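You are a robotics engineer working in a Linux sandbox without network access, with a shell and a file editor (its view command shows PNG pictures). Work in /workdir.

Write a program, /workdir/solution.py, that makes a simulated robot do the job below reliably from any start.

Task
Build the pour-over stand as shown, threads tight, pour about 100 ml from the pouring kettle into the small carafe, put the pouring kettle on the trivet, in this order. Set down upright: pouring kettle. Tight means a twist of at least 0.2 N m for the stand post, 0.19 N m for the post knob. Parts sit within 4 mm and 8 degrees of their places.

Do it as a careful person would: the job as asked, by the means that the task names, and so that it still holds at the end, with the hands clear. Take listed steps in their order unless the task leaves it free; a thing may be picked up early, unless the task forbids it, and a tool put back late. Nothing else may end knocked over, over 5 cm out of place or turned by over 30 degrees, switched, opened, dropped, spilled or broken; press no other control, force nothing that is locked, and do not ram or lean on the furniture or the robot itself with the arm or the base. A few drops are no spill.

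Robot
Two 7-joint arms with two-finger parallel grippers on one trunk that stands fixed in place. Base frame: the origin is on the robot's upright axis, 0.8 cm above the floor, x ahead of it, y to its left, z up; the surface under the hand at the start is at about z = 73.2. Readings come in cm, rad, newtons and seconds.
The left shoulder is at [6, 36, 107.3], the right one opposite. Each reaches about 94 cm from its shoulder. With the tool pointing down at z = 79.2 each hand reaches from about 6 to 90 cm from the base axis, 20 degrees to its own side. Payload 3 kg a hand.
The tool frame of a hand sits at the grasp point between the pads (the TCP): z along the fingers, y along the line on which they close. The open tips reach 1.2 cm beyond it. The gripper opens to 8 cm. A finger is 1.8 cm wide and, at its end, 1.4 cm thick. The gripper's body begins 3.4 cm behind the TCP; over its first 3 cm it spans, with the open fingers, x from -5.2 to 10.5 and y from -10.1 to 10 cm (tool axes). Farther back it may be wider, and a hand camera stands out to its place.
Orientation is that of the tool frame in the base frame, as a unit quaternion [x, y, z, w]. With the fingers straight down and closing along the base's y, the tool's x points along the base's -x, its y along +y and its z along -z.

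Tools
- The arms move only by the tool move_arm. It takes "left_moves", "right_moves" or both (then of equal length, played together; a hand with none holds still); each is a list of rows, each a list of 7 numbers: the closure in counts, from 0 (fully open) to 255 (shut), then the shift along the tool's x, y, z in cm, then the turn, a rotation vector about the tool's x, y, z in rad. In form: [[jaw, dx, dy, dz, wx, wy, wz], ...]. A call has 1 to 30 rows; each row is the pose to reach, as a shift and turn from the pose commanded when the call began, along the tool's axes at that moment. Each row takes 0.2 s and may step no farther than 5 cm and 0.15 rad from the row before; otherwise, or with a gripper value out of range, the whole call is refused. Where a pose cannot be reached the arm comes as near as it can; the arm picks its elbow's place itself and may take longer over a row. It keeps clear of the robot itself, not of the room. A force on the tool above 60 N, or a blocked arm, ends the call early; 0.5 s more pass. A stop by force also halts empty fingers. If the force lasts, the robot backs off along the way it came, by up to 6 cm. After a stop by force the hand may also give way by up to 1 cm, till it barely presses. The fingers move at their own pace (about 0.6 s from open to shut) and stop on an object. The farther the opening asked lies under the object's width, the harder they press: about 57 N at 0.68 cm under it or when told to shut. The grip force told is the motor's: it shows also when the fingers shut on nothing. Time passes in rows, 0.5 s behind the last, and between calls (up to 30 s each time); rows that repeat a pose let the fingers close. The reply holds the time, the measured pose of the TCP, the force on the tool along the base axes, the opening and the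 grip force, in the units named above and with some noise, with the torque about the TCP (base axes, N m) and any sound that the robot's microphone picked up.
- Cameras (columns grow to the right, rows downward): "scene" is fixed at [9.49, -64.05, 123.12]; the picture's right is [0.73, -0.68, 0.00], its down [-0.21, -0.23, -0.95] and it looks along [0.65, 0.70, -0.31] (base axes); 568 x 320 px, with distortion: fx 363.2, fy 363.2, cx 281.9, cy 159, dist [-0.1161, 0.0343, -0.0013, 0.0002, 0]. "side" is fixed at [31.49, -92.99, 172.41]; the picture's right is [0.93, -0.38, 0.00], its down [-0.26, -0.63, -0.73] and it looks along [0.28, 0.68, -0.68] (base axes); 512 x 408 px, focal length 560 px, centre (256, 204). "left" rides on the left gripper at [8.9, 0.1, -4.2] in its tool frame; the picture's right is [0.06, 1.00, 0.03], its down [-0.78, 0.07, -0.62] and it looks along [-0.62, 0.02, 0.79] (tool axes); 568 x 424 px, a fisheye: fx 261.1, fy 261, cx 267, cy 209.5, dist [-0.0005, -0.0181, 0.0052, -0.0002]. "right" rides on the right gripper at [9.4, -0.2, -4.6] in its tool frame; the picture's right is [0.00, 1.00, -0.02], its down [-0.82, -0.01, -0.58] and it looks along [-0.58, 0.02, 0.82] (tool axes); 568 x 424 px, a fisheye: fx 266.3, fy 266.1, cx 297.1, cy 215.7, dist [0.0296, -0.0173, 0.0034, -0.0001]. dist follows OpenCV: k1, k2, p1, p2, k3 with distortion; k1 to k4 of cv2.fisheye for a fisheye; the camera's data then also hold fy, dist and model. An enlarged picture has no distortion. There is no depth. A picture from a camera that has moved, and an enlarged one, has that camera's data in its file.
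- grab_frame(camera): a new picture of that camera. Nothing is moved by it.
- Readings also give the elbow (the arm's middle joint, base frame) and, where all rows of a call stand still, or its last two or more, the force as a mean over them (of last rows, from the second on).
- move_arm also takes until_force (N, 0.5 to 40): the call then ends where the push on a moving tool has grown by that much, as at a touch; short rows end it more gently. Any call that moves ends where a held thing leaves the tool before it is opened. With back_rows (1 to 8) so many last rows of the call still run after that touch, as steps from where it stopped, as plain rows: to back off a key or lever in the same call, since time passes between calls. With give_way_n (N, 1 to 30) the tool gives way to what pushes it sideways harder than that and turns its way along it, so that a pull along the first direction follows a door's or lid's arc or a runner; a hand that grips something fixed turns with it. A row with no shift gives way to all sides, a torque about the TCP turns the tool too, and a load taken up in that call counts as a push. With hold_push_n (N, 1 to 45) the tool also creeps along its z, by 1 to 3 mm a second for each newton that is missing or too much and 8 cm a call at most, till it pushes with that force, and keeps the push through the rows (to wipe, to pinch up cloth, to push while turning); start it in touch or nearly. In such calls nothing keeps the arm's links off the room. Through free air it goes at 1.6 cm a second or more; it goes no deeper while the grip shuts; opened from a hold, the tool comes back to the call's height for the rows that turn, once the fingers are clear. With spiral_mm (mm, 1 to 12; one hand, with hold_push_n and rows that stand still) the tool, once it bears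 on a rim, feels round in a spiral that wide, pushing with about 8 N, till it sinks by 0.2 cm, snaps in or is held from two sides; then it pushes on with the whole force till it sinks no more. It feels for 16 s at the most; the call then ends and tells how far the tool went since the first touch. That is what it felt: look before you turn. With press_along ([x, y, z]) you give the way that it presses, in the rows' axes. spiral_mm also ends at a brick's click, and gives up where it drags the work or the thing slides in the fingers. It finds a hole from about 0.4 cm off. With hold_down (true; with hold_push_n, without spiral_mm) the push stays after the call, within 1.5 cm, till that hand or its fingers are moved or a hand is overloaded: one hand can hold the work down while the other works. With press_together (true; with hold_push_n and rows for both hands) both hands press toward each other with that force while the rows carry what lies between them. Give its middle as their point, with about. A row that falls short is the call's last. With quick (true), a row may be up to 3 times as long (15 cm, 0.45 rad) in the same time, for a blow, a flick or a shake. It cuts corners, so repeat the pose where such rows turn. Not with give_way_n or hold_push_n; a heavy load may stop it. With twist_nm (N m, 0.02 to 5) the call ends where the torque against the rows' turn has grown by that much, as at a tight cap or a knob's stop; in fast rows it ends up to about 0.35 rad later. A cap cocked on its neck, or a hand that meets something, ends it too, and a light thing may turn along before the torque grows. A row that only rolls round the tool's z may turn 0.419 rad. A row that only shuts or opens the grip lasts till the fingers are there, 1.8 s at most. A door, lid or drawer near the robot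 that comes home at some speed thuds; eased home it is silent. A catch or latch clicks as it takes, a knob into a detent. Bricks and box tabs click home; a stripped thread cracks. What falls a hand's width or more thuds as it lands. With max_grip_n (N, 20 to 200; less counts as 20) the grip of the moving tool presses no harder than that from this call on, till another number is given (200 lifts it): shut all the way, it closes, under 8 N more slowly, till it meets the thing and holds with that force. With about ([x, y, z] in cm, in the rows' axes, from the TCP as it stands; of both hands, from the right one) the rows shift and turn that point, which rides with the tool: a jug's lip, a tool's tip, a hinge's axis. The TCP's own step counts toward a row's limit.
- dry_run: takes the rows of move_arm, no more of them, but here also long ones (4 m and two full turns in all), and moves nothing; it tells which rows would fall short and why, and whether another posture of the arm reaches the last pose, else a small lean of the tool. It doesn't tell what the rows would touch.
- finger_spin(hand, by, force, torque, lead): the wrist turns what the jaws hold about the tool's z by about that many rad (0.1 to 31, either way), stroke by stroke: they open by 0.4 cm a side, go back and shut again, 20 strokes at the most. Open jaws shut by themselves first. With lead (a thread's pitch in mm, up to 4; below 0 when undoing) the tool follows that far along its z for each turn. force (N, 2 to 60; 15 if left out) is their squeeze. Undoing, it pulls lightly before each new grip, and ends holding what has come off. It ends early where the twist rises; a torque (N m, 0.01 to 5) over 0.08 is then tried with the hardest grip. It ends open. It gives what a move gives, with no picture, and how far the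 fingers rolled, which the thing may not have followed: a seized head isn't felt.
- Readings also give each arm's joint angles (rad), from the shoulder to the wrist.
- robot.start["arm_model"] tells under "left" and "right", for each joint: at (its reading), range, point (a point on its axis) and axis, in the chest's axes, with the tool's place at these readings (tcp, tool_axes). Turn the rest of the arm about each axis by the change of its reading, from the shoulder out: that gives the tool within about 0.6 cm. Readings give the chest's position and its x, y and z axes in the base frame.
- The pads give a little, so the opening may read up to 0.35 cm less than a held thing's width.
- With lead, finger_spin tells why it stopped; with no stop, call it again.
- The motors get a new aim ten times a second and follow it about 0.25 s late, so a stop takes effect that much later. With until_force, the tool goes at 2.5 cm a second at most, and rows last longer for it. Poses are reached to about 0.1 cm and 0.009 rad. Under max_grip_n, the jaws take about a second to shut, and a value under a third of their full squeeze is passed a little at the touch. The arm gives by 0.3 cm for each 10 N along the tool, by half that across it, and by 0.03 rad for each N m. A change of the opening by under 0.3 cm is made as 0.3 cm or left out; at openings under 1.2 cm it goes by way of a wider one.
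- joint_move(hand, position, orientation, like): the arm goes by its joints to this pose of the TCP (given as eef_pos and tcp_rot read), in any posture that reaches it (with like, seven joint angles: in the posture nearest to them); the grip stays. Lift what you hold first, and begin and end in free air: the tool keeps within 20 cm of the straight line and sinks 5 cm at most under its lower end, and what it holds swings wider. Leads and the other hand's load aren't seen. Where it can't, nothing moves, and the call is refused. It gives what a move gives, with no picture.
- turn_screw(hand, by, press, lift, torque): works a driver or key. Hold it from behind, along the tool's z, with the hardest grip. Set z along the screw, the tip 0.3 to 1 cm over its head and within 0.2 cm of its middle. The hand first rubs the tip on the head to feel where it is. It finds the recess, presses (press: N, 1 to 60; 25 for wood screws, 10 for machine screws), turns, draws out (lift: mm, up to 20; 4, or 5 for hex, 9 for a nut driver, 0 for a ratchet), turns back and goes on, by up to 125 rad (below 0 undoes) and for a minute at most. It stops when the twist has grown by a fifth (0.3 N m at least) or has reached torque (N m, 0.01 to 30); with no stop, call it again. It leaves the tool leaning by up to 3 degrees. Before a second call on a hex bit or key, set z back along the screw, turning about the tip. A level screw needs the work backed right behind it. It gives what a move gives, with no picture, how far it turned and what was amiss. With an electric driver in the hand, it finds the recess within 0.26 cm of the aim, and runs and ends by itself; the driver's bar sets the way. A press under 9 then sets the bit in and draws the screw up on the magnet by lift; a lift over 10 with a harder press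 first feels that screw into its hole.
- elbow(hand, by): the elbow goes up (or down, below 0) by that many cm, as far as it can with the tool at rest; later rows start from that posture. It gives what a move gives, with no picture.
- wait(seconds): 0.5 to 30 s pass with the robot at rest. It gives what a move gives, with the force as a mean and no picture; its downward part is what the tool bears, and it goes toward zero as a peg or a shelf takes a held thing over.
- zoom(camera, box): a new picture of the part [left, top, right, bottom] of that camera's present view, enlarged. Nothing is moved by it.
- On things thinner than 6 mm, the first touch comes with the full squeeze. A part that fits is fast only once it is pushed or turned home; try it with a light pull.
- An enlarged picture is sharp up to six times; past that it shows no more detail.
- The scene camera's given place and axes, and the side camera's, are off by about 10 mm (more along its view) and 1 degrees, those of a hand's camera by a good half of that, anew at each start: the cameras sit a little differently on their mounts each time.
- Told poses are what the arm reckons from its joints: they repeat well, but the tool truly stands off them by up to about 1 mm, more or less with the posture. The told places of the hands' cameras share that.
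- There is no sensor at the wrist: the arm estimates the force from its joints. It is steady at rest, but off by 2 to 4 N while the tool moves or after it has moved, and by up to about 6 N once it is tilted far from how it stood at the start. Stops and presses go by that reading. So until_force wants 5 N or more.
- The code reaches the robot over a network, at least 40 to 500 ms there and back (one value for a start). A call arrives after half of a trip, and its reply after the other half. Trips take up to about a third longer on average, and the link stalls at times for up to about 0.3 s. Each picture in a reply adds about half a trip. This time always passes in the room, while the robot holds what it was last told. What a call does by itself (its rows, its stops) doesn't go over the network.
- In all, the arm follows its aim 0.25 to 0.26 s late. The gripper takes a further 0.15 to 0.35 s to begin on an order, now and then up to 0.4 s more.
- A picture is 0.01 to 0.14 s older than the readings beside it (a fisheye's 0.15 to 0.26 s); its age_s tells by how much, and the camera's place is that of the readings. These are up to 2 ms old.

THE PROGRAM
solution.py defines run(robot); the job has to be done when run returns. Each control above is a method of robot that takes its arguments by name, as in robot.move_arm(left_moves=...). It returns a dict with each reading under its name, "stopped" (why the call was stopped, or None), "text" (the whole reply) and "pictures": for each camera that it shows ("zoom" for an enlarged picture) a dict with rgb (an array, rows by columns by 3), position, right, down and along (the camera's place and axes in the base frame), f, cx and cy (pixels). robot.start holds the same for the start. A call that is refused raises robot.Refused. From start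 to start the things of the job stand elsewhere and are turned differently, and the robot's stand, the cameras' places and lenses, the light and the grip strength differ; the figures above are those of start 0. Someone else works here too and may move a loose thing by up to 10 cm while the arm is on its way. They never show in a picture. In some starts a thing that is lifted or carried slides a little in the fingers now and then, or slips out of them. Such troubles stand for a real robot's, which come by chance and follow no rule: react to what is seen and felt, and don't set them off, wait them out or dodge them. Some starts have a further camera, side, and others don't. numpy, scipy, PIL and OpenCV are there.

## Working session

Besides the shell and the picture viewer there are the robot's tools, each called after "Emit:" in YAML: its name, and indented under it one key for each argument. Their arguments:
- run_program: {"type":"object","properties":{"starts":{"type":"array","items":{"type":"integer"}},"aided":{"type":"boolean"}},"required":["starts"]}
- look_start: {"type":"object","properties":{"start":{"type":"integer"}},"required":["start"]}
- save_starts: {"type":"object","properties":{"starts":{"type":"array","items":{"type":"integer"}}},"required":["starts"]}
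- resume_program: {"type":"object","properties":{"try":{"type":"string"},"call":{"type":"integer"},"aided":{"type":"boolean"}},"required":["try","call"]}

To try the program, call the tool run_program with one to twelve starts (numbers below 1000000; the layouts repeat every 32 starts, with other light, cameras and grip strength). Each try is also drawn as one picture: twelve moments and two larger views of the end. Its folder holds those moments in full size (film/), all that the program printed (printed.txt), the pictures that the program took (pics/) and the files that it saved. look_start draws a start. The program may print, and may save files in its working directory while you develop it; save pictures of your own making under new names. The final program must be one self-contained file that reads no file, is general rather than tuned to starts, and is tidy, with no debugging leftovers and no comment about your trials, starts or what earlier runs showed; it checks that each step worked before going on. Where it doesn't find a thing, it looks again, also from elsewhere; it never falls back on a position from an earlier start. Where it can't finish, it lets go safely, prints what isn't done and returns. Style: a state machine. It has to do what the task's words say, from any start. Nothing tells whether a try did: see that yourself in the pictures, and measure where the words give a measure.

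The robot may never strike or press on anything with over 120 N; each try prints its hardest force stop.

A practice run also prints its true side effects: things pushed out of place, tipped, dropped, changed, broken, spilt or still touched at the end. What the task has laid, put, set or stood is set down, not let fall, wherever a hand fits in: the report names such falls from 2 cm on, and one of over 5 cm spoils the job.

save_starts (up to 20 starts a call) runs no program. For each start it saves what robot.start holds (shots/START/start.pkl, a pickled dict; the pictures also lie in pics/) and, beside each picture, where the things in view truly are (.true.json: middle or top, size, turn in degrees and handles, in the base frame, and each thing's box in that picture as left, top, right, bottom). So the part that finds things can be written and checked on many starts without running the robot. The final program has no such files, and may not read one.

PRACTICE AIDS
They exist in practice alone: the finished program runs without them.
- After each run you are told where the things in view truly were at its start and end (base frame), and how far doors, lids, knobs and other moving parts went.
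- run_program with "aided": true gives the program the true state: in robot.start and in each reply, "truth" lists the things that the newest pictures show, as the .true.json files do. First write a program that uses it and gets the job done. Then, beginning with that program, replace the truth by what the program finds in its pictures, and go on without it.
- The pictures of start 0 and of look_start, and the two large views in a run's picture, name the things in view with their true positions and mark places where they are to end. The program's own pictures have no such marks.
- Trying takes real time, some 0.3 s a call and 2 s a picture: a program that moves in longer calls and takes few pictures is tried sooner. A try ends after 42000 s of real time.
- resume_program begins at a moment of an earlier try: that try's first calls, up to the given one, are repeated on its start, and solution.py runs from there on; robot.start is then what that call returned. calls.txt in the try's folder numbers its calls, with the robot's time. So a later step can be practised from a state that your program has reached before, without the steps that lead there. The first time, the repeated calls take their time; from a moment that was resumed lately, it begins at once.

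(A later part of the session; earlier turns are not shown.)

View /workdir/runs/068_start22/film.png

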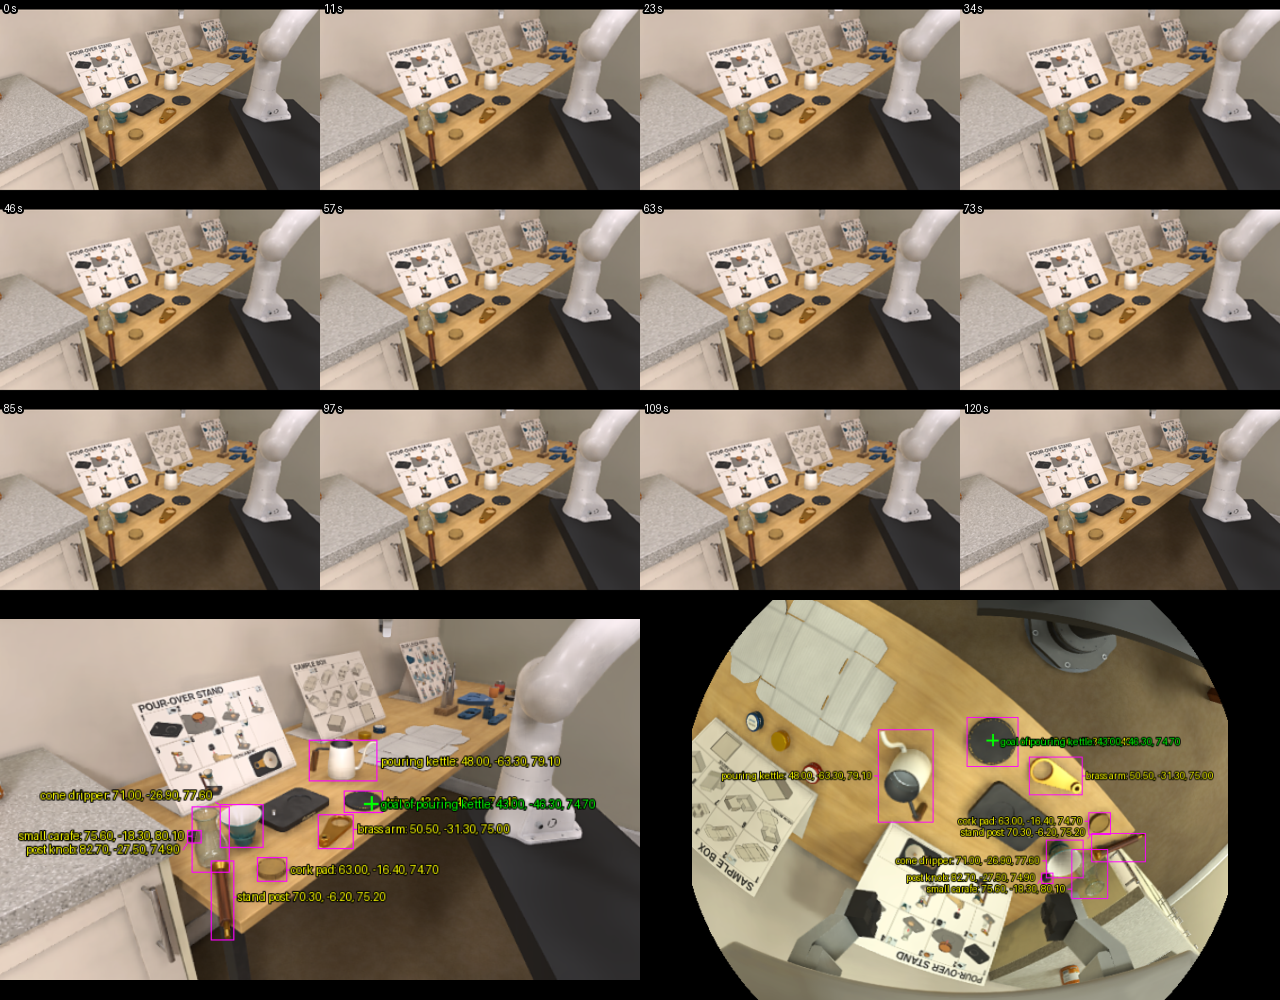

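View /workdir/runs/068_start24/film.png

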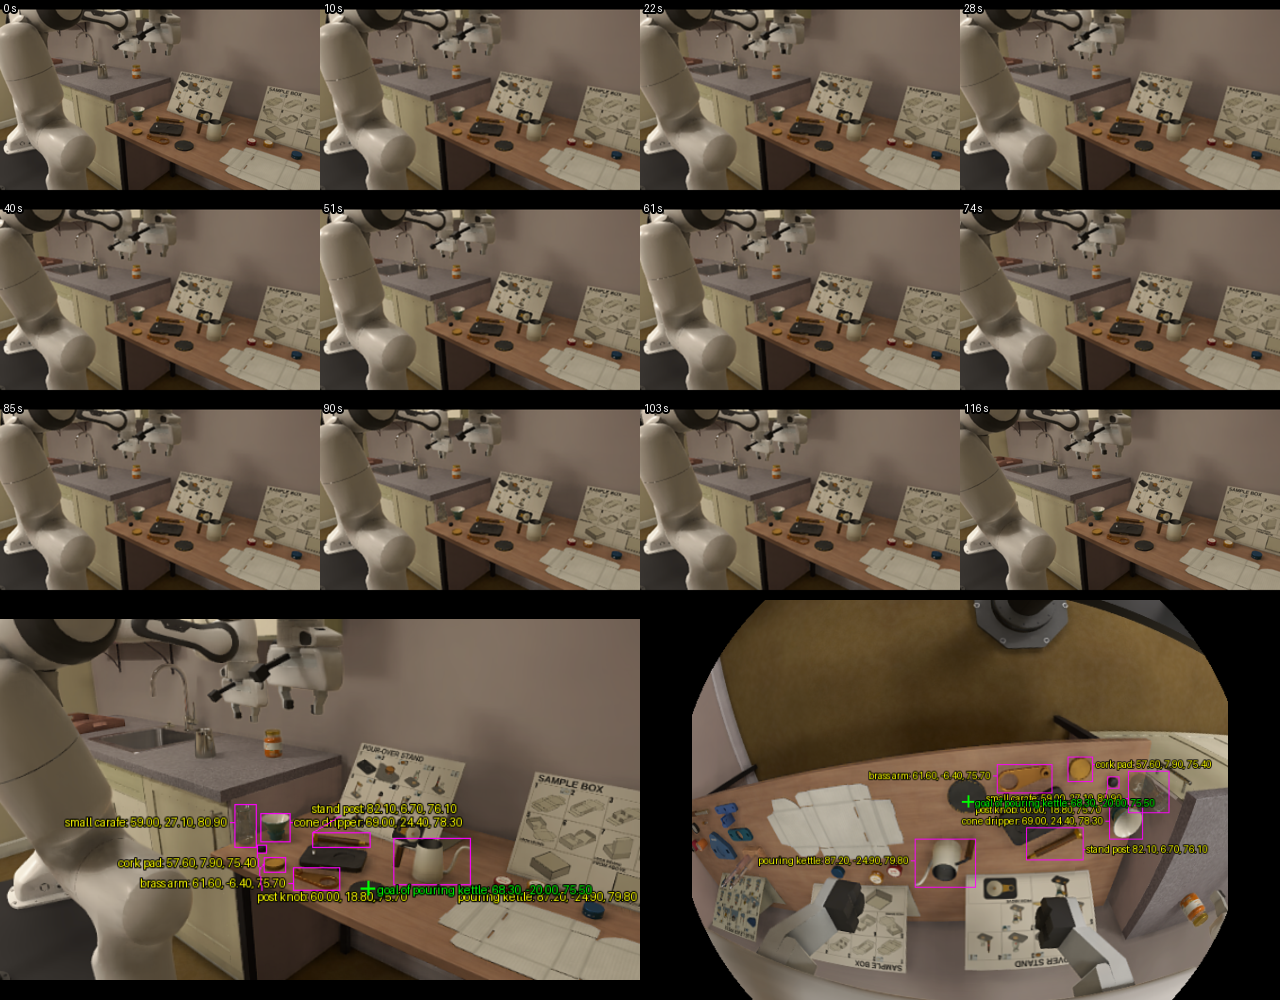

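```bash
cd /workdir && cat src/h_job.py
```

```text
from g_planner import *


# ---------------------------------------------------------------- the job

WANTED_ML, ML_PER_RAD, FIRST_TILT = 100.0, 660.0, 0.1
ROUGH_TABLE = 73.8
AROUND = np.r_[np.eye(3), -np.eye(3)]
TIGHT_NM, SNUG_NM = 0.25, 0.38
MOST_TROUBLES, MOST_ERRANDS = 7, 16
STEPS = {"cork pad": "lay the cork pad in the base", "carafe": "stand the carafe on the pad",
         "post": "screw the post onto the base", "brass arm": "put the brass arm on the post",
         "knob": "screw the knob onto the post", "dripper": "set the dripper in the ring",
         "water": "pour 100 ml into the carafe", "kettle": "put the kettle on the trivet"}


State = Enum("State", "CALIBRATE SURVEY SEARCH PLAN PICK PULL LIFT CARRY AIM SEAT SCREW POUR RELEASE CHECK "
                      "RECOVER LET_GO PARK END")


class Job:
    """The state machine. Each state has a method of its name, which does its work and gives the next state."""

    def __init__(self, robot):
        self.robot, self.scene = robot, Scene()
        self.hands = [Hand(robot, "left"), Hand(robot, "right")]
        self.hands[1].other, self.hands[0].other = self.hands
        self.planner = Planner(self.scene, self.hands)
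        self.state, self.todo, self.lost = State.CALIBRATE, list(STEPS), []
        self.troubles = self.errands = self.misses = self.doubts = self.screwed = 0
        self.name, self.hand, self.width = self.todo[0], self.hands[0], 8.0
        self.grasp = self.posture = self.stops = self.goal = self.origin = None
        self.finger_pictures, self.empty, self.tilt, self.poured = [], None, FIRST_TILT, 0.0

    def run(self):
        while self.state is not State.END:
            self.state = self.advance()
        for step in self.todo:
            print("Not done:", STEPS[step])
        if not self.todo:
            print(f"All done; the carafe holds about {self.poured:.0f} ml.")

    def advance(self):
        try:
            return getattr(self, self.state.name.lower())()
        except (Trouble, self.robot.Refused) as trouble:
            print(f"Trouble in {self.state.name}: {trouble}")
            self.troubles += 1
            self.lost += [name for name in getattr(trouble, "lost", ()) if name not in self.lost]
            if self.state in (State.LET_GO, State.PARK):
                return State(self.state.value + 1)
            return State.RECOVER if self.troubles <= MOST_TROUBLES else State.LET_GO

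    @property
    def part(self):
        return PARTS.get(self.name, STUD)

    @property
    def opening(self):
        return min(self.width + self.part.play, 8)

    @property
    def to_go(self):
        """About how far the thread has yet to be turned."""
        return 2 * np.pi * self.part.thread / THREAD_LEAD - self.screwed

    @property
    def helper(self):
        return self.hand.other

    # ------------------------------------------------------------ states

    def calibrate(self):
        """Finds how the cameras sit on the hands, and the base, the table and the leaflet from above."""
        self.finger_pictures, pictures = [], []
        for hand in self.hands:
            if self.troubles:
                hand.glide([pose(6 * heading(2.4 * self.troubles)) @ hand.tool], 0.5)
            own = []
            for opening, sides in ((2, [0]), (8, [-5.3, 5.3])):
                hand.grip(opening)
                hand.stay(2)
                for y in sides:
                    own.append(hand.look(apply(hand.tool, [(1, y - 3.5, -3.6), (1, y + 3.5, -3.6), (1, y, 2.2)])))
            rough_mount(own)
            calibrate(own)
            self.finger_pictures += own
            pictures.append(hand.look())
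        middle = np.r_[np.mean([place(hand.tool)[:2] for hand in self.hands], 0) + [10, 0], ROUGH_TABLE]
        self.scene.find_room(pictures, middle)
        self.troubles = 0
        return State.SURVEY

    def survey(self):
        """Looks at both sides of the base from two places each, and finds every thing of the job."""
        scene, pictures = self.scene, []
        for hand in self.hands:
            left = scene.poses["room"][:3, 1]
            target, eyes = place(scene.poses["base"]) + left * 14 * hand.outward, []
            self.make_way(hand)
            for _ in range(2):
                self.travel(hand, *self.planner.viewpoint(hand, target, [48], [58, 72], eyes, scene.poses))
                pictures += [hand.look(apply(pose(target) @ all_round(8), [30, 0, 3])), hand.look(self.outline("base"))]
                eyes.append(pictures[-1].eye)
        for _ in range(2):
            base = max(scene.poses["base"] @ all_round(2),
                       key=lambda at: scene.likeness("base", at, pictures[1::2], ()) or 0)
            scene.poses["base"] = calibrate(self.finger_pictures, scene.shapes["base"], base, pictures[1::2])
        scene.refit_room(pictures[::2])
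        self.lost = scene.search(LOOSE, pictures[::2], place(scene.poses["base"]), 44)
        scene.note_clutter(pictures[::2])
        return State.SEARCH

    def search(self):
        """Looks for the first lost thing from more and more places, and for others that it may have pushed away."""
        scene, pictures = self.scene, []
        if not self.lost:
            return State.PLAN
        name, free = self.lost[0], [hand for hand in self.hands if not hand.held]
        for look in range(6):
            target = place(scene.poses["base"]) + scene.poses["room"][:3, 1] * (-18 if name in LOOSE[:2] else 18)
            if name in scene.poses and look < 4:
                target = apply(scene.poses[name], scene.shapes[name].middle)
            hand = min(free, key=lambda hand: norm(hand.chain.points[0] - target))
            self.make_way(hand)
            hand.grip(8)
            eyes = [picture.eye for picture in pictures]
            self.travel(hand, *self.planner.viewpoint(hand, target, [40, 52], [45, 60, 75], eyes, scene.poses))
            pictures.append(hand.look(target + AROUND * norm(place(hand.tool) - target) * (0.55 + 0.03 * look)))
            if look:
                doubted = self.lost + (scene.moved(pictures[-3:]) if look > 1 else [])
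                names = [each for each in ["base", *LOOSE] if each in doubted]
                missing = scene.search(names, pictures[-3:], target, 20 + 5 * look, 1.19 - 0.04 * look)
                self.lost = [each for each in self.lost if each in missing]
            if name not in self.lost:
                return State.SEARCH
        raise Trouble(f"the {name} was not found")

    def plan(self):
        if not self.todo:
            return State.PARK
        if self.hand.held:
            self.measure_hold()
            return State.CARRY
        self.name = "kettle" if self.todo[0] == "water" else self.todo[0]
        may_be_done = not self.part.thread and self.todo[0] != "water" and self.doubts < 2
        if self.name in self.scene.built or (may_be_done and self.scene.is_seated(self.name)):
            return State.CHECK
        self.errands, self.doubts = self.errands + 1, 0
        if self.errands > MOST_ERRANDS:
            raise Trouble(f"moving things about does not bring the {self.name} to its place")
        errand = self.planner.next_errand(self.name, self.todo[0] == "water")
        self.name, self.hand, self.grasp, self.width, self.posture, self.stops = errand[1:]
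        return State.PICK

    def pick(self):
        hand, name, part, scene = self.hand, self.name, self.part, self.scene
        self.make_way(hand)
        hand.grip(self.opening)
        self.travel(hand, scene.poses[name] @ self.grasp @ shift(z=-BACK_OFF), self.posture)
        self.check_surroundings(hand)
        hand.way_out = hand.tool
        for distances in ([BACK_OFF - 1.5, 3.5], [0.0]):
            self.measure(hand, name)
            tool = scene.poses[name] @ self.grasp
            way = tool @ shift(z=np.negative(distances))
            if hand.follow(way, 0.12, until_force=8) and apart(hand.tool, way[-1])[0] > 0.3:
                raise Trouble(f"the hand met something on its way to the {name}", name)
        if part.thread and scene.is_seated(name):
            return State.SCREW
        hand.grip(0, part.grip)
        if self.dropped():
            raise Trouble(f"the fingers missed the {name}", name)
        if name == "base":
            return State.PULL
        astray, self.origin = place(inverse(hand.tool) @ tool), scene.poses.pop(name)
        hand.held, hand.hold = name, shift(y=-astray[1]) @ inverse(hand.tool) @ self.origin
        return State.LIFT

    def pull(self):
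        """Slides the base by its stud to where the arms reach better."""
        hand, poses = self.hand, self.scene.poses
        hold = inverse(hand.tool) @ poses["base"]
        hand.follow([self.stops[0] @ inverse(hold)], 0.06, until_force=15)
        poses["base"] = frame([*place(hand.tool @ hold)[:2], self.scene.table], UP, (hand.tool @ hold)[:3, 0])
        hand.way_out = hand.tool @ shift(z=-BACK_OFF)
        self.measure(hand, "base")
        return State.RELEASE

    def lift(self):
        """Raises the thing a little, and sets it back for another grasp if it sags in the fingers."""
        hand, name, low = self.hand, self.name, self.hand.tool
        hand.way_out = shift(z=2 if name == "kettle" else LIFT) @ low
        self.withdraw(hand)
        if self.measure_hold() > (0.2 if self.part.round else 0.07) and (name == "kettle" or self.troubles < 3):
            hand.follow([low], 0.1, until_force=14)
            self.scene.poses[name], hand.held, hand.way_out = self.origin, None, low @ shift(z=-BACK_OFF)
            self.planner.shunned.append((hand, self.posture))
            raise Trouble(f"the {name} sags in the fingers", name)
        return State.CARRY

    def carry(self):
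        hand, name, pour = self.hand, self.name, self.todo[0] == "water" and self.stops is None
        self.make_way(hand)
        goals = self.planner.goals(name, pour) if self.stops is None else self.stops
        grasp = inverse(hand.hold)
        if name == "kettle":
            at = self.pose_of(name)
            cost, _, goal, way = self.planner.level_ways(hand, hand.q[None], at[None], grasp[None], goals, pour)
            if not np.isfinite(cost):
                raise Trouble("no way was found to carry the kettle")
            hand.glide(way, 0.4)
            self.goal = goals[goal]
        else:
            cost, postures = self.planner.handle(hand, name, goals, grasp[None], self.stops is None, leeway=0.45)
            self.goal, posture = self.planner.cheapest(cost[0], postures[0], goals, f"set the {name} down")
            self.travel(hand, shift(z=rise_over(name) if self.stops is None else LIFT) @ self.goal @ grasp, posture)
        return State.POUR if pour else State.AIM

    def aim(self):
        """Brings the held thing to just over its place, by sight."""
        hand, name, part, scene = self.hand, self.name, self.part, self.scene
        if self.measure_hold() > 0.12:
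            raise Trouble(f"the {name} has turned in the fingers")
        self.check_surroundings(hand)
        if self.stops is None:
            marks = {"trivet": ["trivet"], "post": ["base", "post"], "brass arm": ["base", "brass arm"]}
            on_parent = inverse(scene.poses[part.parent]) @ self.goal
            self.measure(hand, *marks.get(part.parent, ["base"]))
            self.goal = scene.poses[part.parent] @ on_parent
        if name == "post":
            self.goal = pose(heading(2.4 * self.misses) * 0.11 * np.sqrt(self.misses)) @ self.goal
        hand.way_out = hand.tool
        for height in (1.3, 1.1, 0.9):
            hand.glide([shift(z=part.entry + height) @ self.goal @ inverse(hand.hold)], 0.1)
            if self.measure_hold() > 0.12:
                raise Trouble(f"the {name} has turned in the fingers")
            dev("aim", miss=self.off_goal()[:2])  # DEV
            if norm(self.off_goal()[:2]) < (0.06 if self.stops is None and name != "kettle" else 0.25):
                break
        return State.SEAT

    def seat(self):
        """Lowers the held thing till it bears, and feels for the hole if it stays high."""
        hand, name, part = self.hand, self.name, self.part
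        into_hole, halfway = self.stops is None and name != "kettle", min(0.45 * part.entry, 0.5)
        for _ in range(1 if into_hole else 2):
            if self.off_goal()[2] > 0.35:
                hand.follow([shift(z=-0.7 - self.off_goal()[2]) @ hand.tool], 0.035, until_force=6)
        if self.dropped() or abs(self.off_goal()[2]) > halfway:
            self.measure_hold()
        high = self.off_goal()[2]
        dev("seat", high=high)  # DEV
        if into_hole and high > (0.1 if name == "knob" else halfway):
            felt = hand.press_down(8, 3, spiral_mm=4)
            # the feeling has tilted or dragged the stand
            if part.thread and norm(aside := self.off_goal() * [1, 1, 0]) > 0.5:
                hand.follow([pose(-aside) @ hand.tool], 0.035)
            high = self.off_goal()[2] - 0.15 * ("sank" in (felt or ""))
            dev("spiral", high=high, found=felt)  # DEV
        highest = halfway + (0.1 if part.thread else 0.15 + 0.1 * self.misses) if into_hole else 1.2
        if self.dropped() or not -0.6 < high < highest:
            self.misses += into_hole
            if into_hole and part.thread:
                hand.follow([hand.tool @ turn(z=-0.5)], 0.5)  # frees a thread that may have caught
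            raise Trouble(f"the {name} did not come to rest in its place")
        if into_hole and name == "dripper":
            self.centre_ring()
        self.scene.poses[name], self.screwed = self.goal, 0.0
        return State.SCREW if into_hole and part.thread else State.RELEASE

    def screw(self):
        """Screws the post or the knob tight. For the knob, the other hand bars the brass arm from turning along."""
        hand, helper, name, scene = self.hand, self.helper, self.name, self.scene
        spot = place(self.pose_of(name)) + UP * self.part.grasps[0, 2, 3]
        on_axis = frame(spot, -UP, hand.tool[:3, 0])
        hand.held, hand.way_out, self.lost = None, on_axis @ shift(z=-BACK_OFF), ["base", name]
        far, angle = apart(hand.tool, on_axis)
        dev("axis", far=far, angle=angle)  # DEV
        if far > 0.2 or angle > 0.035:
            hand.grip(self.opening)
            for height in (1.0, 0.0):
                hand.glide([shift(z=height) @ on_axis], 0.1)
        self.measure(hand, "base")
        if name == "knob":
            tool, posture = self.planner.backstop(helper)
            helper.grip(0, 20)
            self.travel(helper, tool @ shift(z=-BACK_OFF), posture)
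            helper.way_out, on_base = helper.tool, inverse(scene.poses["base"]) @ tool
        vain, tight, yaw = 0, False, yaw_of(scene.poses["base"])
        while not tight:
            if vain > 8:
                raise Trouble(f"the {name} does not get tight")
            if name == "knob" and apart(helper.tool, scene.poses["base"] @ on_base)[0] > 0.12:
< truncated lines 295-314 >
...s left the arm's aim below the hand
            hand.glide([frame(spot, -UP, hand.tool[:3, 0])], 0.2)
        dev("screw", to_go=self.to_go, vain=vain)  # DEV
        self.lost = []
        return State.RELEASE

    def release(self):
        hand = self.hand
        hand.grip(self.opening)
        hand.held, hand.way_out = None, hand.tool @ shift(z=-BACK_OFF)
        if self.stops is None:
            self.scene.add_to_stand(self.name)
        self.withdraw(self.helper)
        self.withdraw(hand)
        return State.CHECK if self.stops is None else State.PLAN

    def check(self):
        """Sees that the thing sits in its place."""
        scene, name, hand = self.scene, self.name, self.hand
        if self.troubles:
            middle = apply(scene.poses[name], scene.shapes[name].middle)
            self.travel(hand, *self.planner.viewpoint(hand, middle, [28, 36], [45, 60], (), scene.built + [name]))
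        picture, covers = hand.look(self.outline(name, self.part.parent)), self.covers(name)
        self.measure(hand, "trivet" if name == "kettle" else "base", picture=picture)
        freedom = {"brass arm": (0.1, 0.1, 0.03, 0.05, 0.05, 0.2), "carafe": (1, 1, 0.2, 0.1, 0.1, 0),
                   "kettle": (1, 1, 0.05, 0.01, 0.01, 0.2)}.get(name, (1, 1, 0.05, 0.01, 0.01, 0))
        at = fit(scene.shapes[name], scene.poses[name], [picture], freedom, covers, scene.poses[name])
        scene.poses[name], likeness = at, scene.likeness(name, at, [picture], covers) or 0
        dev("check", name=name, at=at, off=place(at) - place(scene.seat(name)), rot=np.degrees(rotvec(inverse(scene.seat(name)) @ at)), like=likeness)  # DEV
        if name == "knob": dev("armyaw", rot=np.degrees(rotvec(inverse(scene.seat("brass arm")) @ fit(scene.shapes["brass arm"], scene.seat("brass arm"), [picture], (0.3, 0.3, 0.05, 0.01, 0.01, 0.2), self.covers("brass arm")))))  # DEV
        if not self.part.thread and (likeness < 0.8 or not scene.is_seated(name)):
            scene.built, self.doubts = [other for other in scene.built if other != name], self.doubts + 1
            raise Trouble(f"the {name} is not in its place", name)
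        scene.add_to_stand(name)
        return self.step_done()

    def pour(self):
        """Tips the kettle bit by bit over the dripper while the other hand's camera watches the level in the carafe."""
        hand, helper, scene = self.hand, self.helper, self.scene
        helper.grip(8)
        self.travel(helper, *self.planner.level_view(helper, yaw_of(self.goal)))
        base = scene.poses["base"]
        self.measure(helper, "base")
        view, carafe = self.outline("cork pad", "carafe"), scene.poses["carafe"]
        if apart(base, scene.poses["base"])[0] < 1:
            scene.move("base", base)  # so low a view tells the distance too poorly to aim the spout by
        self.empty = self.empty or (helper.look(view), carafe)
        hand.way_out, step, looks = hand.tool, 0.0, 0
        while looks or self.poured < WANTED_ML - 4:
            if not looks:
                self.tilt, expected = self.tilt + step, self.poured + step * ML_PER_RAD
            if self.tilt > MOST_TILT + 0.1:
                raise Trouble("the kettle gives too little water")
            self.measure_hold(0.3)
            self.tip(self.tilt, 0.01 * bool(looks))
            hand.stay(10)
            wet, volumes, merit = water_levels((helper.look(view), carafe), self.empty)
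            merit *= (volumes > 12) * (0.4 + 0.6 * ramp(abs(volumes - expected), 60, 25))
            self.poured = volumes[merit.argmax()] if merit.max() > 0.2 else expected * wet
            dev("pour", tilt=np.degrees(self.tilt), poured=self.poured, ml=volumes[merit.argmax()], wet=wet, merit=merit.max())  # DEV
            # the water runs on for a while after each step
            looks = (looks + 1) % 4 if 0 < self.poured < WANTED_ML + 18 else 0
            step = np.clip(0.85 * (WANTED_ML + 1 - self.poured) / ML_PER_RAD, 0.007, 0.04)
        self.tip(0.0)
        hand.way_out = None
        return self.step_done()

    def recover(self):
        """Gets both hands into free air, and notes a thing that has left the fingers."""
        hand, scene = self.hand, self.scene
        if not scene.poses:
            return State.CALIBRATE
        if hand.held and self.dropped():
            hand.stay(4)
            if hand.gap > 0.6:  # it has slid till the fingers caught another part of it
                hand.hold = inverse(hand.tool) @ shift(z=-2) @ hand.tool @ hand.hold
                self.put_down()
            at = self.pose_of(hand.held)
            fall = apply(at, scene.shapes[hand.held].hull)[:, 2].min() - scene.table
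            scene.poses[hand.held] = shift(z=-fall) @ at
            self.lost, hand.held = list(dict.fromkeys([hand.held, *self.lost])), None
            if fall < BACK_OFF and hand.way_out is None:
                hand.way_out = hand.tool @ shift(z=2 - BACK_OFF)
        if not hand.held:
            hand.grip(self.opening)
        elif self.troubles % 3 == 0:
            self.stops = self.resting_places()
        if self.posture is not None and self.troubles > bool(self.lost) + 2 * bool(hand.held):
            self.planner.shunned.append((hand, self.posture))
        for each in (self.helper, hand):
            self.withdraw(each)
        hemmed_in = hand.tool[2, 3] < scene.table + 20 and self.planner.hand_room(hand.tool[None], hand.gap)[0] < 1
        if hemmed_in and self.troubles > 1:
            hand.follow([shift(z=6) @ hand.tool], 0.1, until_force=8)
        return State.SEARCH if len(scene.poses) > 3 else State.SURVEY

    def let_go(self):
        """Gives up, and puts a held thing down."""
        self.recover()
        if self.hand.held:
            self.put_down()
            self.scene.poses[self.name] = self.pose_of(self.name)
            self.release()
        return State.PARK

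    def park(self):
        for hand in (self.hand, self.helper) if self.scene.poses else ():
            self.make_way(hand)
        return State.END

    # ------------------------------------------------------------ what the states share

    def step_done(self):
        self.todo.pop(0)
        self.troubles = self.errands = self.misses = self.doubts = self.screwed = 0
        self.planner.shunned, self.stops = [], None
        return State.PLAN

    def resting_places(self):
        """Where the held thing may be put down: on the bare table, or where it lay."""
        places = self.scene.free_places(self.hand.held).reshape(-1, 4, 4)
        lay_loose = self.origin[2, 3] < self.scene.table + 0.5 or abs(self.origin[2, 2]) < 0.5
        return np.concatenate([places, [self.origin]]) if lay_loose or not len(places) else places

    def put_down(self):
        """Lowers the held thing till it bears: where it was taken, on a free place, or else on what is under it."""
        hand, self.stops = self.hand, self.resting_places()
        if norm((place(self.pose_of(hand.held)) - place(self.origin))[:2]) > 1:
            with suppress(Trouble, self.robot.Refused):
                self.withdraw(hand)
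                self.carry()
        hand.follow([shift(z=self.scene.table - 4 - self.pose_of(hand.held)[2, 3]) @ hand.tool], 0.05, until_force=6)
        hand.way_out = hand.tool @ shift(z=-BACK_OFF)

    def travel(self, hand, tool, posture):
        """Takes the hand through free air to the pose, in about this posture."""
        route = self.planner.route(hand, hand.chain.track(posture[None], tool[None], 6)[0][0])
        for start, goal in zip(route, route[1:]):
            hand.swing(start, goal)
        hand.stay(1)

    def withdraw(self, hand):
        if hand.way_out is not None:
            way_out, hand.way_out = hand.way_out, None
            hand.glide([way_out if hand.held else frame(place(way_out), way_out[:3, 2], hand.tool[:3, 0])], 0.2)

    def make_way(self, hand):
        """Parks the other arm at its side, unless it holds something."""
        other = hand.other
        posture = np.array([0.55 * other.outward * other.chain.axes[0, 2], -0.5, 0, 1.8, 0, 1.7,
                            np.clip(other.q[6], -2, 0.5)])
        if not other.held and abs(other.q - posture).max() > 0.25:
            self.travel(other, other.chain.forward(posture[None])[0][0], posture)

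    def stroke(self, length, torque, push, yaw):
        """Turns what the fingers hold clockwise, with a push that keeps the base at its yaw.
        It is tight if it withstands the torque four times running, or if it drags the pressed base round,
        which takes more than a tight twist."""
        hand, scene = self.hand, self.scene
        for angle, step, twist in [(length, min(length / 7, 0.16), min(torque, 0.32)),
                                   (0.2, 0.03, torque), (0.13, 0.02, torque), (0.13, 0.02, torque)]:
            wound = hand.wound()
            withstood = "torque" in (hand.roll(angle, step, hold_push_n=push, twist_nm=twist) or "")
            self.screwed += max(hand.wound() - wound, 0)
            self.measure(hand, "base")
            telling = self.to_go < STROKE and (withstood or angle < 0.3)
            dragged = wrap(yaw - yaw_of(scene.poses["base"])) > (0.06 if telling else 0.14)
            dev("twist", withstood=withstood, drag=np.degrees(wrap(yaw - yaw_of(scene.poses["base"]))), to_go=self.to_go)  # DEV
            if dragged or not withstood:
                return dragged
        return True

    def square_arm(self):
        """Brings the ring to right over the carafe: onward by the tight knob, or back by the other hand's nudge."""
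        scene, covers, seat = self.scene, self.covers("brass arm"), self.scene.seat("brass arm")
        freedom = (0.15, 0.15, 0.1, 0.005, 0.01, 0.1)
        for _ in range(3):
            pictures = [hand.look(self.outline("brass arm")) for hand in self.hands]
            poses = [fit(scene.shapes["brass arm"], at, pictures, freedom, covers, at, (0.4, 0.2, 0.1))
                     for at in seat @ turn(z=np.arange(-0.12, 0.05, 0.04))]
            merit = [scene.likeness("brass arm", at, pictures, covers) or 0 for at in poses]
            yaw = yaw_of(inverse(seat) @ poses[np.argmax(merit)])
            dev("square", yaw=np.degrees(yaw), like=max(merit))  # DEV
            if abs(yaw) < 0.015 or max(merit) < 0.7:
                return
            if yaw > 0:
                self.hand.roll(yaw + 0.01, 0.01)
            else:
                nudge = seat @ turn(z=min(-yaw, 0.06)) @ inverse(seat)
                self.helper.follow([nudge @ self.helper.tool], 0.05, until_force=12)

    def centre_ring(self):
        """Draws the ring back over the carafe by the dripper in it, if it has been pushed the loosening way."""
        base = self.scene.poses["base"]
        aside = (inverse(base) @ self.pose_of("dripper"))[1, 3]
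        dev("ring", aside=aside)  # DEV
        if aside > 0.25:
            self.hand.follow([pose(-aside * base[:3, 1]) @ self.hand.tool], 0.035, until_force=8)

    def tip(self, tilt, leeway=0.0):
        """Turns the kettle about the tip of its spout to this tilt, unless it is within the leeway of it."""
        hand = self.hand
        now = -np.arcsin((hand.tool @ hand.hold)[2, 0])
        if abs(tilt - now) > leeway:
            tilts = np.linspace(now, tilt, int(abs(tilt - now) / 0.1) + 2)[1:]
            hand.glide([self.planner.pouring(yaw_of(self.goal), each) @ inverse(hand.hold) for each in tilts], 0.2)

    def pose_of(self, name):
        return self.hand.tool @ self.hand.hold if name == self.hand.held else self.scene.poses[name]

    def outline(self, *names):
        """Points round these things, for a picture to take in."""
        points = np.concatenate([apply(self.pose_of(name), self.scene.shapes[name].hull) for name in names])
        return (points + 1.2 * AROUND[:, None]).reshape(-1, 3)

    def covers(self, name):
        """What may hide a thing."""
        held = self.hand.held
        load = [] if held in (None, name) else [(self.scene.shapes[held], self.pose_of(held))]
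        return self.scene.solids(name) + load

    def measure(self, hand, *names, picture=None):
        """Sets the poses of resting things by a picture from close by."""
        scene, picture = self.scene, picture or hand.look(self.outline(*names))
        for name in names:
            covers = self.covers(name)
            poses = [scene.refit(name, scene.poses[name], [picture], covers, wide + (0.8, 0.4, 0.2, 0.12))
                     for wide in ((), (2, 1.2))]
            near, far = (scene.likeness(name, at, [picture], covers) for at in poses)
            if near is not None:
                at, likeness = (poses[1], far) if far and far > max(near + 0.08, 1) else (poses[0], near)
                dev("measure", name=name, at=at, by=place(at) - place(scene.poses[name]), like=likeness, wide=likeness != near or None)  # DEV
                if likeness < (0.9 if name in ("base", "post", "brass arm") else 0.7) - 0.04 * self.troubles:
                    raise Trouble(f"the {name} is not where it was", "base" if name in scene.built else name)
                scene.move(name, at)

    def check_surroundings(self, hand):
        """Makes sure that the loose things in view of either hand still stand where they were seen."""
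        load = [(self.scene.shapes[hand.held], self.pose_of(hand.held))] if hand.held else []
        for each in (hand, hand.other)[:max(3 - self.troubles, 0)]:
            doubted = self.scene.moved([each.look()], load)
            if moved := [name for name in doubted if name in self.scene.moved([each.look(self.outline(name))], load)]:
                raise Trouble(f"the {moved[0]} has been moved", *moved)

    def dropped(self):
        return abs(self.hand.gap - self.width) > 0.35

    def off_goal(self):
        return place(self.hand.tool @ self.hand.hold) - place(self.goal)

    def measure_hold(self, leeway=0.0):
        """Sees how the thing sits in the fingers and notes a change beyond the leeway. Gives how far it has turned."""
        hand, name, scene = self.hand, self.name, self.scene
        if self.dropped():
            raise Trouble(f"the {name} has left the fingers")
        likeness, hold = seen = scene.refit_held(name, hand.hold, hand.look(self.outline(name)))
        if likeness < 1.0:
            likeness, hold = max(seen, scene.refit_held(name, hand.hold, hand.look(), True), key=lambda seen: seen[0])
        change = hold @ inverse(hand.hold)  # DEV
        dev("hold", name=name, at=hand.tool @ hold, by=place(change), rot=np.degrees(rotvec(change)), like=likeness)  # DEV
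        if likeness < 0.7 - 0.1 * self.troubles:
            raise Trouble(f"the {name} is not seen in the fingers")
        angle, hull = apart(hand.hold, hold)[1], scene.shapes[name].hull
        if norm(apply(hold, hull) - apply(hand.hold, hull)).max() > leeway:
            hand.hold = hold
        return angle


def run(robot):
    Job(robot).run()
```

```bash
cd /workdir && cat src/d_vision.py
```

```text
from c_things import *


# ---------------------------------------------------------------- pictures

OPPONENT = np.array([[1 / 3, 1 / 3, 1 / 3], [1, -1, 0], [0.5, 0.5, -1]], np.float32)


def camera_pose(shot):
    return frame(shot["position"], shot["along"], shot["right"])


def through_lens(shot, points):
    """Pixels of points given in the camera's frame."""
    flat = points[..., :2] / np.maximum(points[..., 2:], 1e-3)
    if shot.get("model") == "fisheye":
        radius = norm(points[..., :2]) + 1e-9
        angle = np.arctan2(radius, points[..., 2])
        flat = points[..., :2] * (angle * np.polyval([*shot["dist"][::-1], 1], angle ** 2) / radius)[..., None]
    return flat * [shot["f"], shot.get("fy", shot["f"])] + [shot["cx"], shot["cy"]]


def read(image, pixels):
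    flat = np.resize(pixels.astype(np.float32), (pixels.size // 2048 + 1, 1024, 2))
    values = cv2.remap(image, np.clip(flat, -9, 9000), None, cv2.INTER_LINEAR, borderMode=cv2.BORDER_REPLICATE)
    return values.reshape(-1, image.shape[2])[:pixels.size // 2].reshape(pixels.shape[:-1] + image.shape[2:])


def ramp(value, zero, one):
    return np.clip((value - zero) / (one - zero), 0, 1)


class Camera:
    """A hand's camera: where it is said to sit on the tool, and where it does sit."""

    def __init__(self, shot, tool):
        self.shot = shot
        self.told = self.mount = inverse(tool) @ camera_pose(shot)

    def box(self, tool, points):
        """The square part of the view that holds the points, or None if they are out of view."""
        pixels = through_lens(self.shot, apply(inverse(tool @ self.mount), points))
        size = self.shot["rgb"].shape[1::-1]
        low, high = np.clip(pixels.min(0), 0, size), np.clip(pixels.max(0), 0, size)
        return [int(v) for v in (*low, *high)] if min(high - low) > 8 else None


class Picture:
    """A picture from a hand's camera, with that hand's opening and the balls round the other arm at the time."""

    def __init__(self, shot, camera, gap, other_arm):
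        self.shot, self.camera, self.gap, self.other_arm, self.made = shot, camera, gap, other_arm, {}
        self.tool, self.table_colour = camera_pose(shot) @ inverse(camera.told), None

    @property
    def eye(self):
        return place(self.tool @ self.camera.mount)

    def project(self, points):
        return through_lens(self.shot, apply(inverse(self.tool @ self.camera.mount), points))

    def pixel(self, points):
        """The size of a pixel at these points."""
        local = apply(inverse(self.tool @ self.camera.mount), points)
        far = norm(local) if self.shot.get("model") else np.maximum(local[..., 2], 0.6 * norm(local))
        return np.median(far) / self.shot["f"]

    def holds(self, points):
        pixels = self.project(points)
        return np.all((pixels > 2) & (pixels < np.array(self.shot["rgb"].shape[1::-1]) - 3), -1)

    def shows(self, points):
        """Which points lie in the picture and not behind the hand's own body or fingers."""
        eye = place(self.camera.mount)
        ray = apply(inverse(self.tool), points) - eye
        seen = self.holds(points) & (unit(ray) @ self.camera.mount[:3, 2] > 0.52)
        for x in (1.05, 0, -1.05):
            share = (x - eye[0]) / np.minimum(ray[..., 0], -1e-6)
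            out, z = abs(eye[1] + ray[..., 1] * share) - self.gap / 2, eye[2] + ray[..., 2] * share
            finger = (out > ramp(z, -0.8, -1.0) - 0.12) & (out < 1.4 + 1.1 * ramp(z, -0.4, -2.1))
            seen &= (share > 1) | (z > 1.3) | ((z > -3.0) & ~finger)
        return seen

    def colours(self, blur):
        """Lightness, redness and yellowness on a log scale, blurred by about that many pixels."""
        key = "colours", round(2 * np.log2(max(blur, 0.7)))
        if key not in self.made:
            logs = np.log(self.shot["rgb"].astype(np.float32) + 20) @ OPPONENT.T
            self.made[key] = cv2.GaussianBlur(logs, (0, 0), 2 ** (key[1] / 2))
        return self.made[key]

    def edge_field(self, width):
        """The way that edges run, as a vector of the doubled angle, spread over about that many pixels."""
        key = "edges", round(2 * np.log2(max(width, 1)))
        if key not in self.made:
            width = 2 ** (key[1] / 2)
            dy, dx = np.gradient(self.colours(width / 4), axis=(0, 1))
            tensor = np.stack([(dx * dx - dy * dy).sum(-1), (2 * dx * dy).sum(-1), (dx * dx + dy * dy).sum(-1)], -1)
            tensor = cv2.GaussianBlur(tensor / np.sqrt(tensor[..., 2:] + 1e-6), (0, 0), width / 1.6)
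            self.made[key] = tensor[..., :2] / (tensor[..., 2:] + 0.04 / width)
        return self.made[key]

    def edginess(self, points, tangents, slack):
        """From -1 to 1, how much the picture has edges along the tangents within the slack (cm) of the points."""
        pixels = self.project(points)
        run = unit(self.project(points + 0.1 * tangents) - pixels)
        field = read(self.edge_field(slack / self.pixel(points)), pixels)
        return field[..., 0] * (run[..., 1] ** 2 - run[..., 0] ** 2) - 2 * field[..., 1] * run[..., 0] * run[..., 1]

    def match(self, points, tangents, reach):
        """For contour points: the way across, how far that way the best edge lies, and how clear it is."""
        across = unit(np.cross(points - self.eye, tangents))
        along = unit(np.cross(across, points - self.eye))
        pixel = self.pixel(points)
        reach = max(reach, 2.5 * pixel)
        step = reach / 7
        offsets = np.arange(-9, 10) * step
        blur = max(0.7, 0.5 * step / pixel)
        lanes = np.array([-2, 0, 2])[:, None, None, None]
        strips = points + along * lanes * blur * pixel + across * offsets[:, None, None]
        colours = read(self.colours(blur), self.project(strips))
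        jump = norm(np.gradient(colours.mean(0), axis=0)) * 2.5 * blur * pixel / step
        drift = norm(colours[2] - colours[0]) * 0.6
        clarity = jump ** 2 / (jump ** 2 + 6 * drift ** 2 + 0.035 ** 2)
        peak = (jump[1:-1] > jump[:-2]) & (jump[1:-1] >= jump[2:])
        merit = (clarity * np.sqrt(jump) * np.exp(-(offsets[:, None] / reach) ** 2))[1:-1] * peak
        best, each = merit.argmax(0) + 1, np.arange(len(points))
        before, top, after = (jump[best + k, each] for k in (-1, 0, 1))
        offset = offsets[best] + step * np.clip(0.5 * (after - before) / (2 * top - before - after + 1e-9), -0.5, 0.5)
        return across, offset, clarity[best, each] * peak.any(0)

    def gauge(self, spots):
        """Notes how the table looks, from spots of which a good part are bare. Tones are judged against that."""
        colours = read(self.colours(1), self.project(spots[self.shows(spots)]))
        if len(colours) < 20:
            colours = self.colours(1).reshape(-1, 3)
        self.table_colour = np.median(colours[colours[:, 2] >= np.median(colours[:, 2])], 0)

    def tones(self, points):
        """From 0 to 1, how much the colour at each point is of each tone."""
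        light, red, yellow = np.moveaxis(read(self.colours(0.12 / self.pixel(points)), self.project(points)), -1, 0)
        table = self.table_colour
        light, pale = light - table[0], ramp(yellow / table[2], 0.8, 0.55)
        return np.stack([0 * light, ramp(light, 0.0, -0.25) * pale, ramp(light, -0.25, 0.1) * pale,
                         ramp(light, -0.05, -0.3) * ramp(red - table[1], -0.05, 0.05)
                         * ramp(yellow / table[2], 0.25, 0.45),
                         ramp(light, -0.7, -0.4) * (1 - pale), ramp(red, 0.02, -0.1),
                         ramp(yellow / table[2], 0.97, 0.85) * ramp(light, -0.6, -0.35) * ramp(light, 0.35, 0.2)], -1)


# ---------------------------------------------------------------- fitting shapes to pictures

def in_sight(picture, points, covers):
    """Which points the picture shows, clear of the other arm and of the (shape, pose) covers."""
    (middles,), radii = picture.other_arm
    rays = (points - picture.eye)[:, None]
    nearest = np.clip(np.sum(rays * (middles - picture.eye), -1) / norm(rays) ** 2, 0, 1)
    seen = picture.shows(points) & np.all(norm(picture.eye + rays * nearest[..., None] - middles) > radii, 1)
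    for shape, at in covers:
        back = inverse(at)
        seen[seen] = ~shape.hides(apply(back, points[seen] + 0.7 * unit(picture.eye - points[seen])),
                                  apply(back, picture.eye))
    return seen


def sight_edges(picture, shape, at, reach, covers):
    """The shape's contour points in sight, with the way across, the offset and clarity of their edges, and weights."""
    points, tangents, weight = shape.contour(apply(inverse(at), picture.eye))
    points, tangents = apply(at, points), tangents @ at[:3, :3].T
    weight = weight * norm(np.cross(unit(points - picture.eye), tangents))
    seen = in_sight(picture, points, covers)
    if seen.sum() < 8:
        return None
    return points[seen], *picture.match(points[seen], tangents[seen], reach), weight[seen]


def levers(points, across, axes):
    """How a small shift and turn in the given frame moves the points across their edges."""
    points, across = apply(inverse(axes), points), across @ axes[:3, :3]
    return np.concatenate([across, np.cross(points, across)], -1)


def nudge(change):
    return pose(change[:3]) @ turn(*change[3:])


def robust_solve(rows, spread_of, so_far):
    """The change that best explains the (levers, offsets, weights, tolerance) rows, within the given spreads."""
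    lever, offset, weight, tolerance = (np.concatenate(v) for v in zip(*rows))
    stiffness, change = 1 / np.maximum(spread_of, 1e-5) ** 2, np.zeros(len(so_far))
    for widen in (2, 1.5, 1, 1, 1):
        trust = weight / (1 + ((offset - lever @ change) / (widen * tolerance)) ** 2) ** 2
        change = np.linalg.solve(lever.T @ (lever * trust[:, None]) + np.diag(stiffness),
                                 lever.T @ (trust * offset) - stiffness * so_far)
    return change


def fit(shape, at, pictures, freedom, covers=(), axes=None, reaches=(0.8, 0.4, 0.2, 0.12)):
    """The pose near the given one whose contours best meet the pictures' edges; freedom is its spread in the axes."""
    axes, moved = pose(apply(at, shape.middle)) if axes is None else axes, np.zeros(6)
    relative = inverse(axes) @ at
    for reach in reaches:
        rows = []
        for picture in pictures:
            if edges := sight_edges(picture, shape, axes @ relative, reach, covers):
                points, across, offset, clarity, weight = edges
                pixel = picture.pixel(points)
                rows.append((levers(points, across, axes), offset, weight * clarity / (0.1 + pixel) ** 2,
                             np.full(len(points), max(0.5 * reach, pixel))))
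        if rows:
            change = robust_solve(rows, np.array(freedom), moved)
            axes, moved = axes @ nudge(change), moved + change
    return axes @ relative


def likeliest(shape, poses, offsets, pictures, count):
    """Of the poses, each shifted by the best of the offsets, those whose contours meet the most edges."""
    scores = np.zeros((len(poses), len(offsets)))
    for score, at in zip(scores, poses):
        for picture in pictures:
            points, tangents, weight = shape.contour(apply(inverse(at), picture.eye))
            points, tangents = apply(at, points), tangents @ at[:3, :3].T
            seen = np.flatnonzero(picture.shows(points))[::len(points) // 200 + 1]
            if len(seen) > 8:
                edginess = picture.edginess(points[seen] + offsets[:, None], tangents[seen], 0.3)
                score += edginess @ weight[seen] / weight[seen].sum()
    best = np.argsort(-scores.max(1))[:count]
    return pose(offsets[scores[best].argmax(1)]) @ poses[best]


def support(shape, at, pictures, covers=()):
    """The shares of the shape's contours and of its tones that the pictures bear out, or None if it is out of sight."""
    met, whole, toned = 0, 0, []
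    for picture in pictures:
        if edges := sight_edges(picture, shape, at, 0.2, covers):
            points, _, offset, clarity, weight = edges
            met += weight @ (ramp(clarity, 0.15, 0.65) * ramp(abs(offset) - picture.pixel(points), 0.14, 0.04))
            whole += weight.sum()
        if edges and picture.table_colour is not None:
            points, tones = shape.patches(apply(inverse(at), picture.eye))
            points = apply(at, points)
            seen = in_sight(picture, points, covers)
            if seen.any():
                toned.extend(picture.tones(points[seen])[np.arange(seen.sum()), tones[seen]])
    return (met / whole, np.mean(toned or 1)) if whole else None


def calibrate(finger_pictures, shape=None, at=None, pictures=()):
    """Sets the cameras' mounts by the look of their own fingers and of one thing, and gives that thing's pose."""
    cameras = list(dict.fromkeys(picture.camera for picture in finger_pictures))
    spreads = np.concatenate([[1, 1, 1, 0.02, 0.02, 0.02] * len(cameras), [3, 3, 3, 0, 0, 0.2]])

    def row(picture, points, across, offset, weight, tolerance, of_thing=0):
        lever, first = np.zeros((len(points), len(spreads))), 6 * cameras.index(picture.camera)
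        lever[:, first:first + 6], lever[:, -6:] = -levers(points, across, picture.tool), of_thing
        return lever, offset, weight, np.full(len(points), tolerance)

    for reach in (0.2, 0.15, 0.1, 0.07, 0.07):
        rows = []
        for picture in finger_pictures:
            points, tangents, _ = finger_wire(picture.gap).edges
            points, tangents = apply(picture.tool, points), tangents @ picture.tool[:3, :3].T
            across, offset, clarity = picture.match(points, tangents, reach)
            rows.append(row(picture, points, across, offset, clarity * picture.holds(points) / 0.03 ** 2, 0.5 * reach))
        for picture in pictures:
            if edges := sight_edges(picture, shape, at, 4 * reach, ()):
                points, across, offset, clarity, weight = edges
                rows.append(row(picture, points, across, offset, weight * clarity / 0.3 ** 2, 2 * reach,
                                levers(points, across, at)))
        change = robust_solve(rows, spreads, 0 * spreads).reshape(-1, 6)
        for camera, its_change in zip(cameras, change):
            camera.mount = nudge(its_change) @ camera.mount
        at = at if shape is None else at @ nudge(change[-1])
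    for picture in (*finger_pictures, *pictures):
        picture.made.clear()
    return at


def rough_mount(finger_pictures):
    """Shifts a camera's mount till its fingers lie about where its pictures show them."""
    shifts = np.mgrid[-1.5:1.6:0.25, -1.2:1.3:0.12, -1.5:1.6:0.12].reshape(3, -1).T
    score = 0
    for picture in finger_pictures:
        points, tangents, _ = (v[::3] for v in finger_wire(picture.gap).edges)
        held = picture.holds(apply(picture.tool, points))
        score += picture.edginess(apply(picture.tool, points[held] - shifts[:, None]),
                                  tangents[held] @ picture.tool[:3, :3].T, 0.14).sum(1)
    camera = finger_pictures[0].camera
    camera.mount = pose(shifts[np.argmax(score)]) @ camera.mount


class Sweep:
    """Looks for shapes all over a part of the table, by maps of edges and tones at each height."""

    def __init__(self, pictures, low, high, floor, step=0.4, slack=0.5):
        self.pictures, self.step, self.slack, self.levels = pictures, step, slack, {}
        self.grid = np.moveaxis(np.mgrid[low[0]:high[0]:step, low[1]:high[1]:step, floor:floor + 1:2][..., 0], 0, -1)

    def level(self, height):
        if height not in self.levels:
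            points, total, count = self.grid + UP * height, np.zeros(self.grid.shape[:2] + (9,)), 0.3
            for picture in self.pictures:
                seen = picture.shows(points)
                if seen.any():
                    ways = [picture.edginess(points[seen], heading(k * np.pi / 4), self.slack) for k in range(4)]
                    total[seen] += np.c_[(ways[0] - ways[2]) / 2, (ways[1] - ways[3]) / 2, picture.tones(points[seen])]
                    count += seen[..., None]
            self.levels[height] = np.moveaxis(total / count, -1, 0).astype(np.float32)
        return self.levels[height]

    def _gather(self, points, channels, weights):
        total = np.zeros(self.grid.shape[:2], np.float32)
        for point, channel, weight in zip(points, channels, weights):
            i, j = np.round(point[:2] / self.step).astype(int)
            layer = self.level(round(point[2]))[channel]
            source = layer[max(i, 0):i if i < 0 else None, max(j, 0):j if j < 0 else None]
            total[max(-i, 0):-i if i > 0 else None, max(-j, 0):-j if j > 0 else None] += np.float32(weight) * source
        return total

    def find(self, shape, rest, yaws, count):
        """The likeliest poses of a shape that lies as in the rest pose, turned by one of the yaws."""
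        above = apply(inverse(rest), UP * 300)
        points, tangents, weight = shape.contour(above)
        some = np.searchsorted(np.cumsum(weight), (np.arange(70) + 0.5) / 70 * weight.sum())
        spots, tones = shape.patches(above)
        few = slice(None, None, len(spots) // 30 + 1)
        scores = []
        for at in turn(z=yaws) @ rest:
            run = tangents[some] @ at[:3, :3].T
            score = self._gather(np.tile(apply(at, points[some]), (2, 1)), np.repeat([0, 1], 70),
                                 np.r_[run[:, 0] ** 2 - run[:, 1] ** 2, 2 * run[:, 0] * run[:, 1]] / 70)
            if len(spots):
                score *= 0.3 + self._gather(apply(at, spots[few]), tones[few] + 2, np.ones(30)) / len(spots[few])
            scores.append(score)
        scores = np.array(scores)
        best = np.argpartition(-scores, 2000, None)[:2000]
        found = []
        for k, i, j in zip(*np.unravel_index(best[np.argsort(-scores.flat[best])], scores.shape)):
            if len(found) < count and all(norm(self.grid[i, j] - p) > 2 or abs(wrap(yaws[k] - y)) > 0.6
                                          for p, y in found):
                found.append((self.grid[i, j], yaws[k]))
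        return [pose(p) @ turn(z=y) @ rest for p, y in found]


def water_levels(now, empty):
    """Compares two (picture, carafe's pose). Tells whether the floor has turned blue with water, and gives volumes (ml)
    with how well the far edge of a calm surface shows at each as the topmost change."""
    heights = np.arange(0.35, 8, 0.04)
    radii = np.interp(heights, *np.transpose(CARAFE_INSIDE[-2::-1])[::-1])

    def edges_and_floor(picture, carafe):
        away = place(carafe) - picture.eye
        ways = heading(np.arctan2(away[1], away[0]) + np.linspace(-1, 1, 31))
        arcs = place(carafe) + UP * heights[:, None, None] + ways * radii[:, None, None]
        disc = place(carafe) + UP * heights[0] + np.r_[ways, -ways] * np.linspace(0.5, 1.7, 4)[:, None, None]
        colours = picture.colours(0.04 / picture.pixel(arcs))
        under, over, floor = (read(colours, picture.project(points))
                              for points in (arcs - 0.11 * UP, arcs + 0.11 * UP, disc))
        return under - over, np.median(floor, (0, 1)) - np.median(over[heights > 5], (0, 1))

    (edges, floor), (old_edges, old_floor) = edges_and_floor(*now), edges_and_floor(*empty)
    light, red, yellow = np.moveaxis(edges - old_edges, -1, 0)
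    change = 0.6 * abs(light) - red - yellow - 0.3 * ndimage.maximum_filter1d(norm(old_edges), 5, 0)
    merit = ndimage.gaussian_filter1d((0.7 * ramp(change, 0.02, 0.09) + 0.3 * ramp(change, 0.02, 0.4)).mean(1), 1.5)
    higher = np.r_[np.maximum.accumulate(merit[::-1])[::-1][10:], np.zeros(10)]
    return sum((old_floor - floor)[1:]) > 0.065, np.cumsum(np.pi * radii ** 2 * 0.04), merit - higher
```

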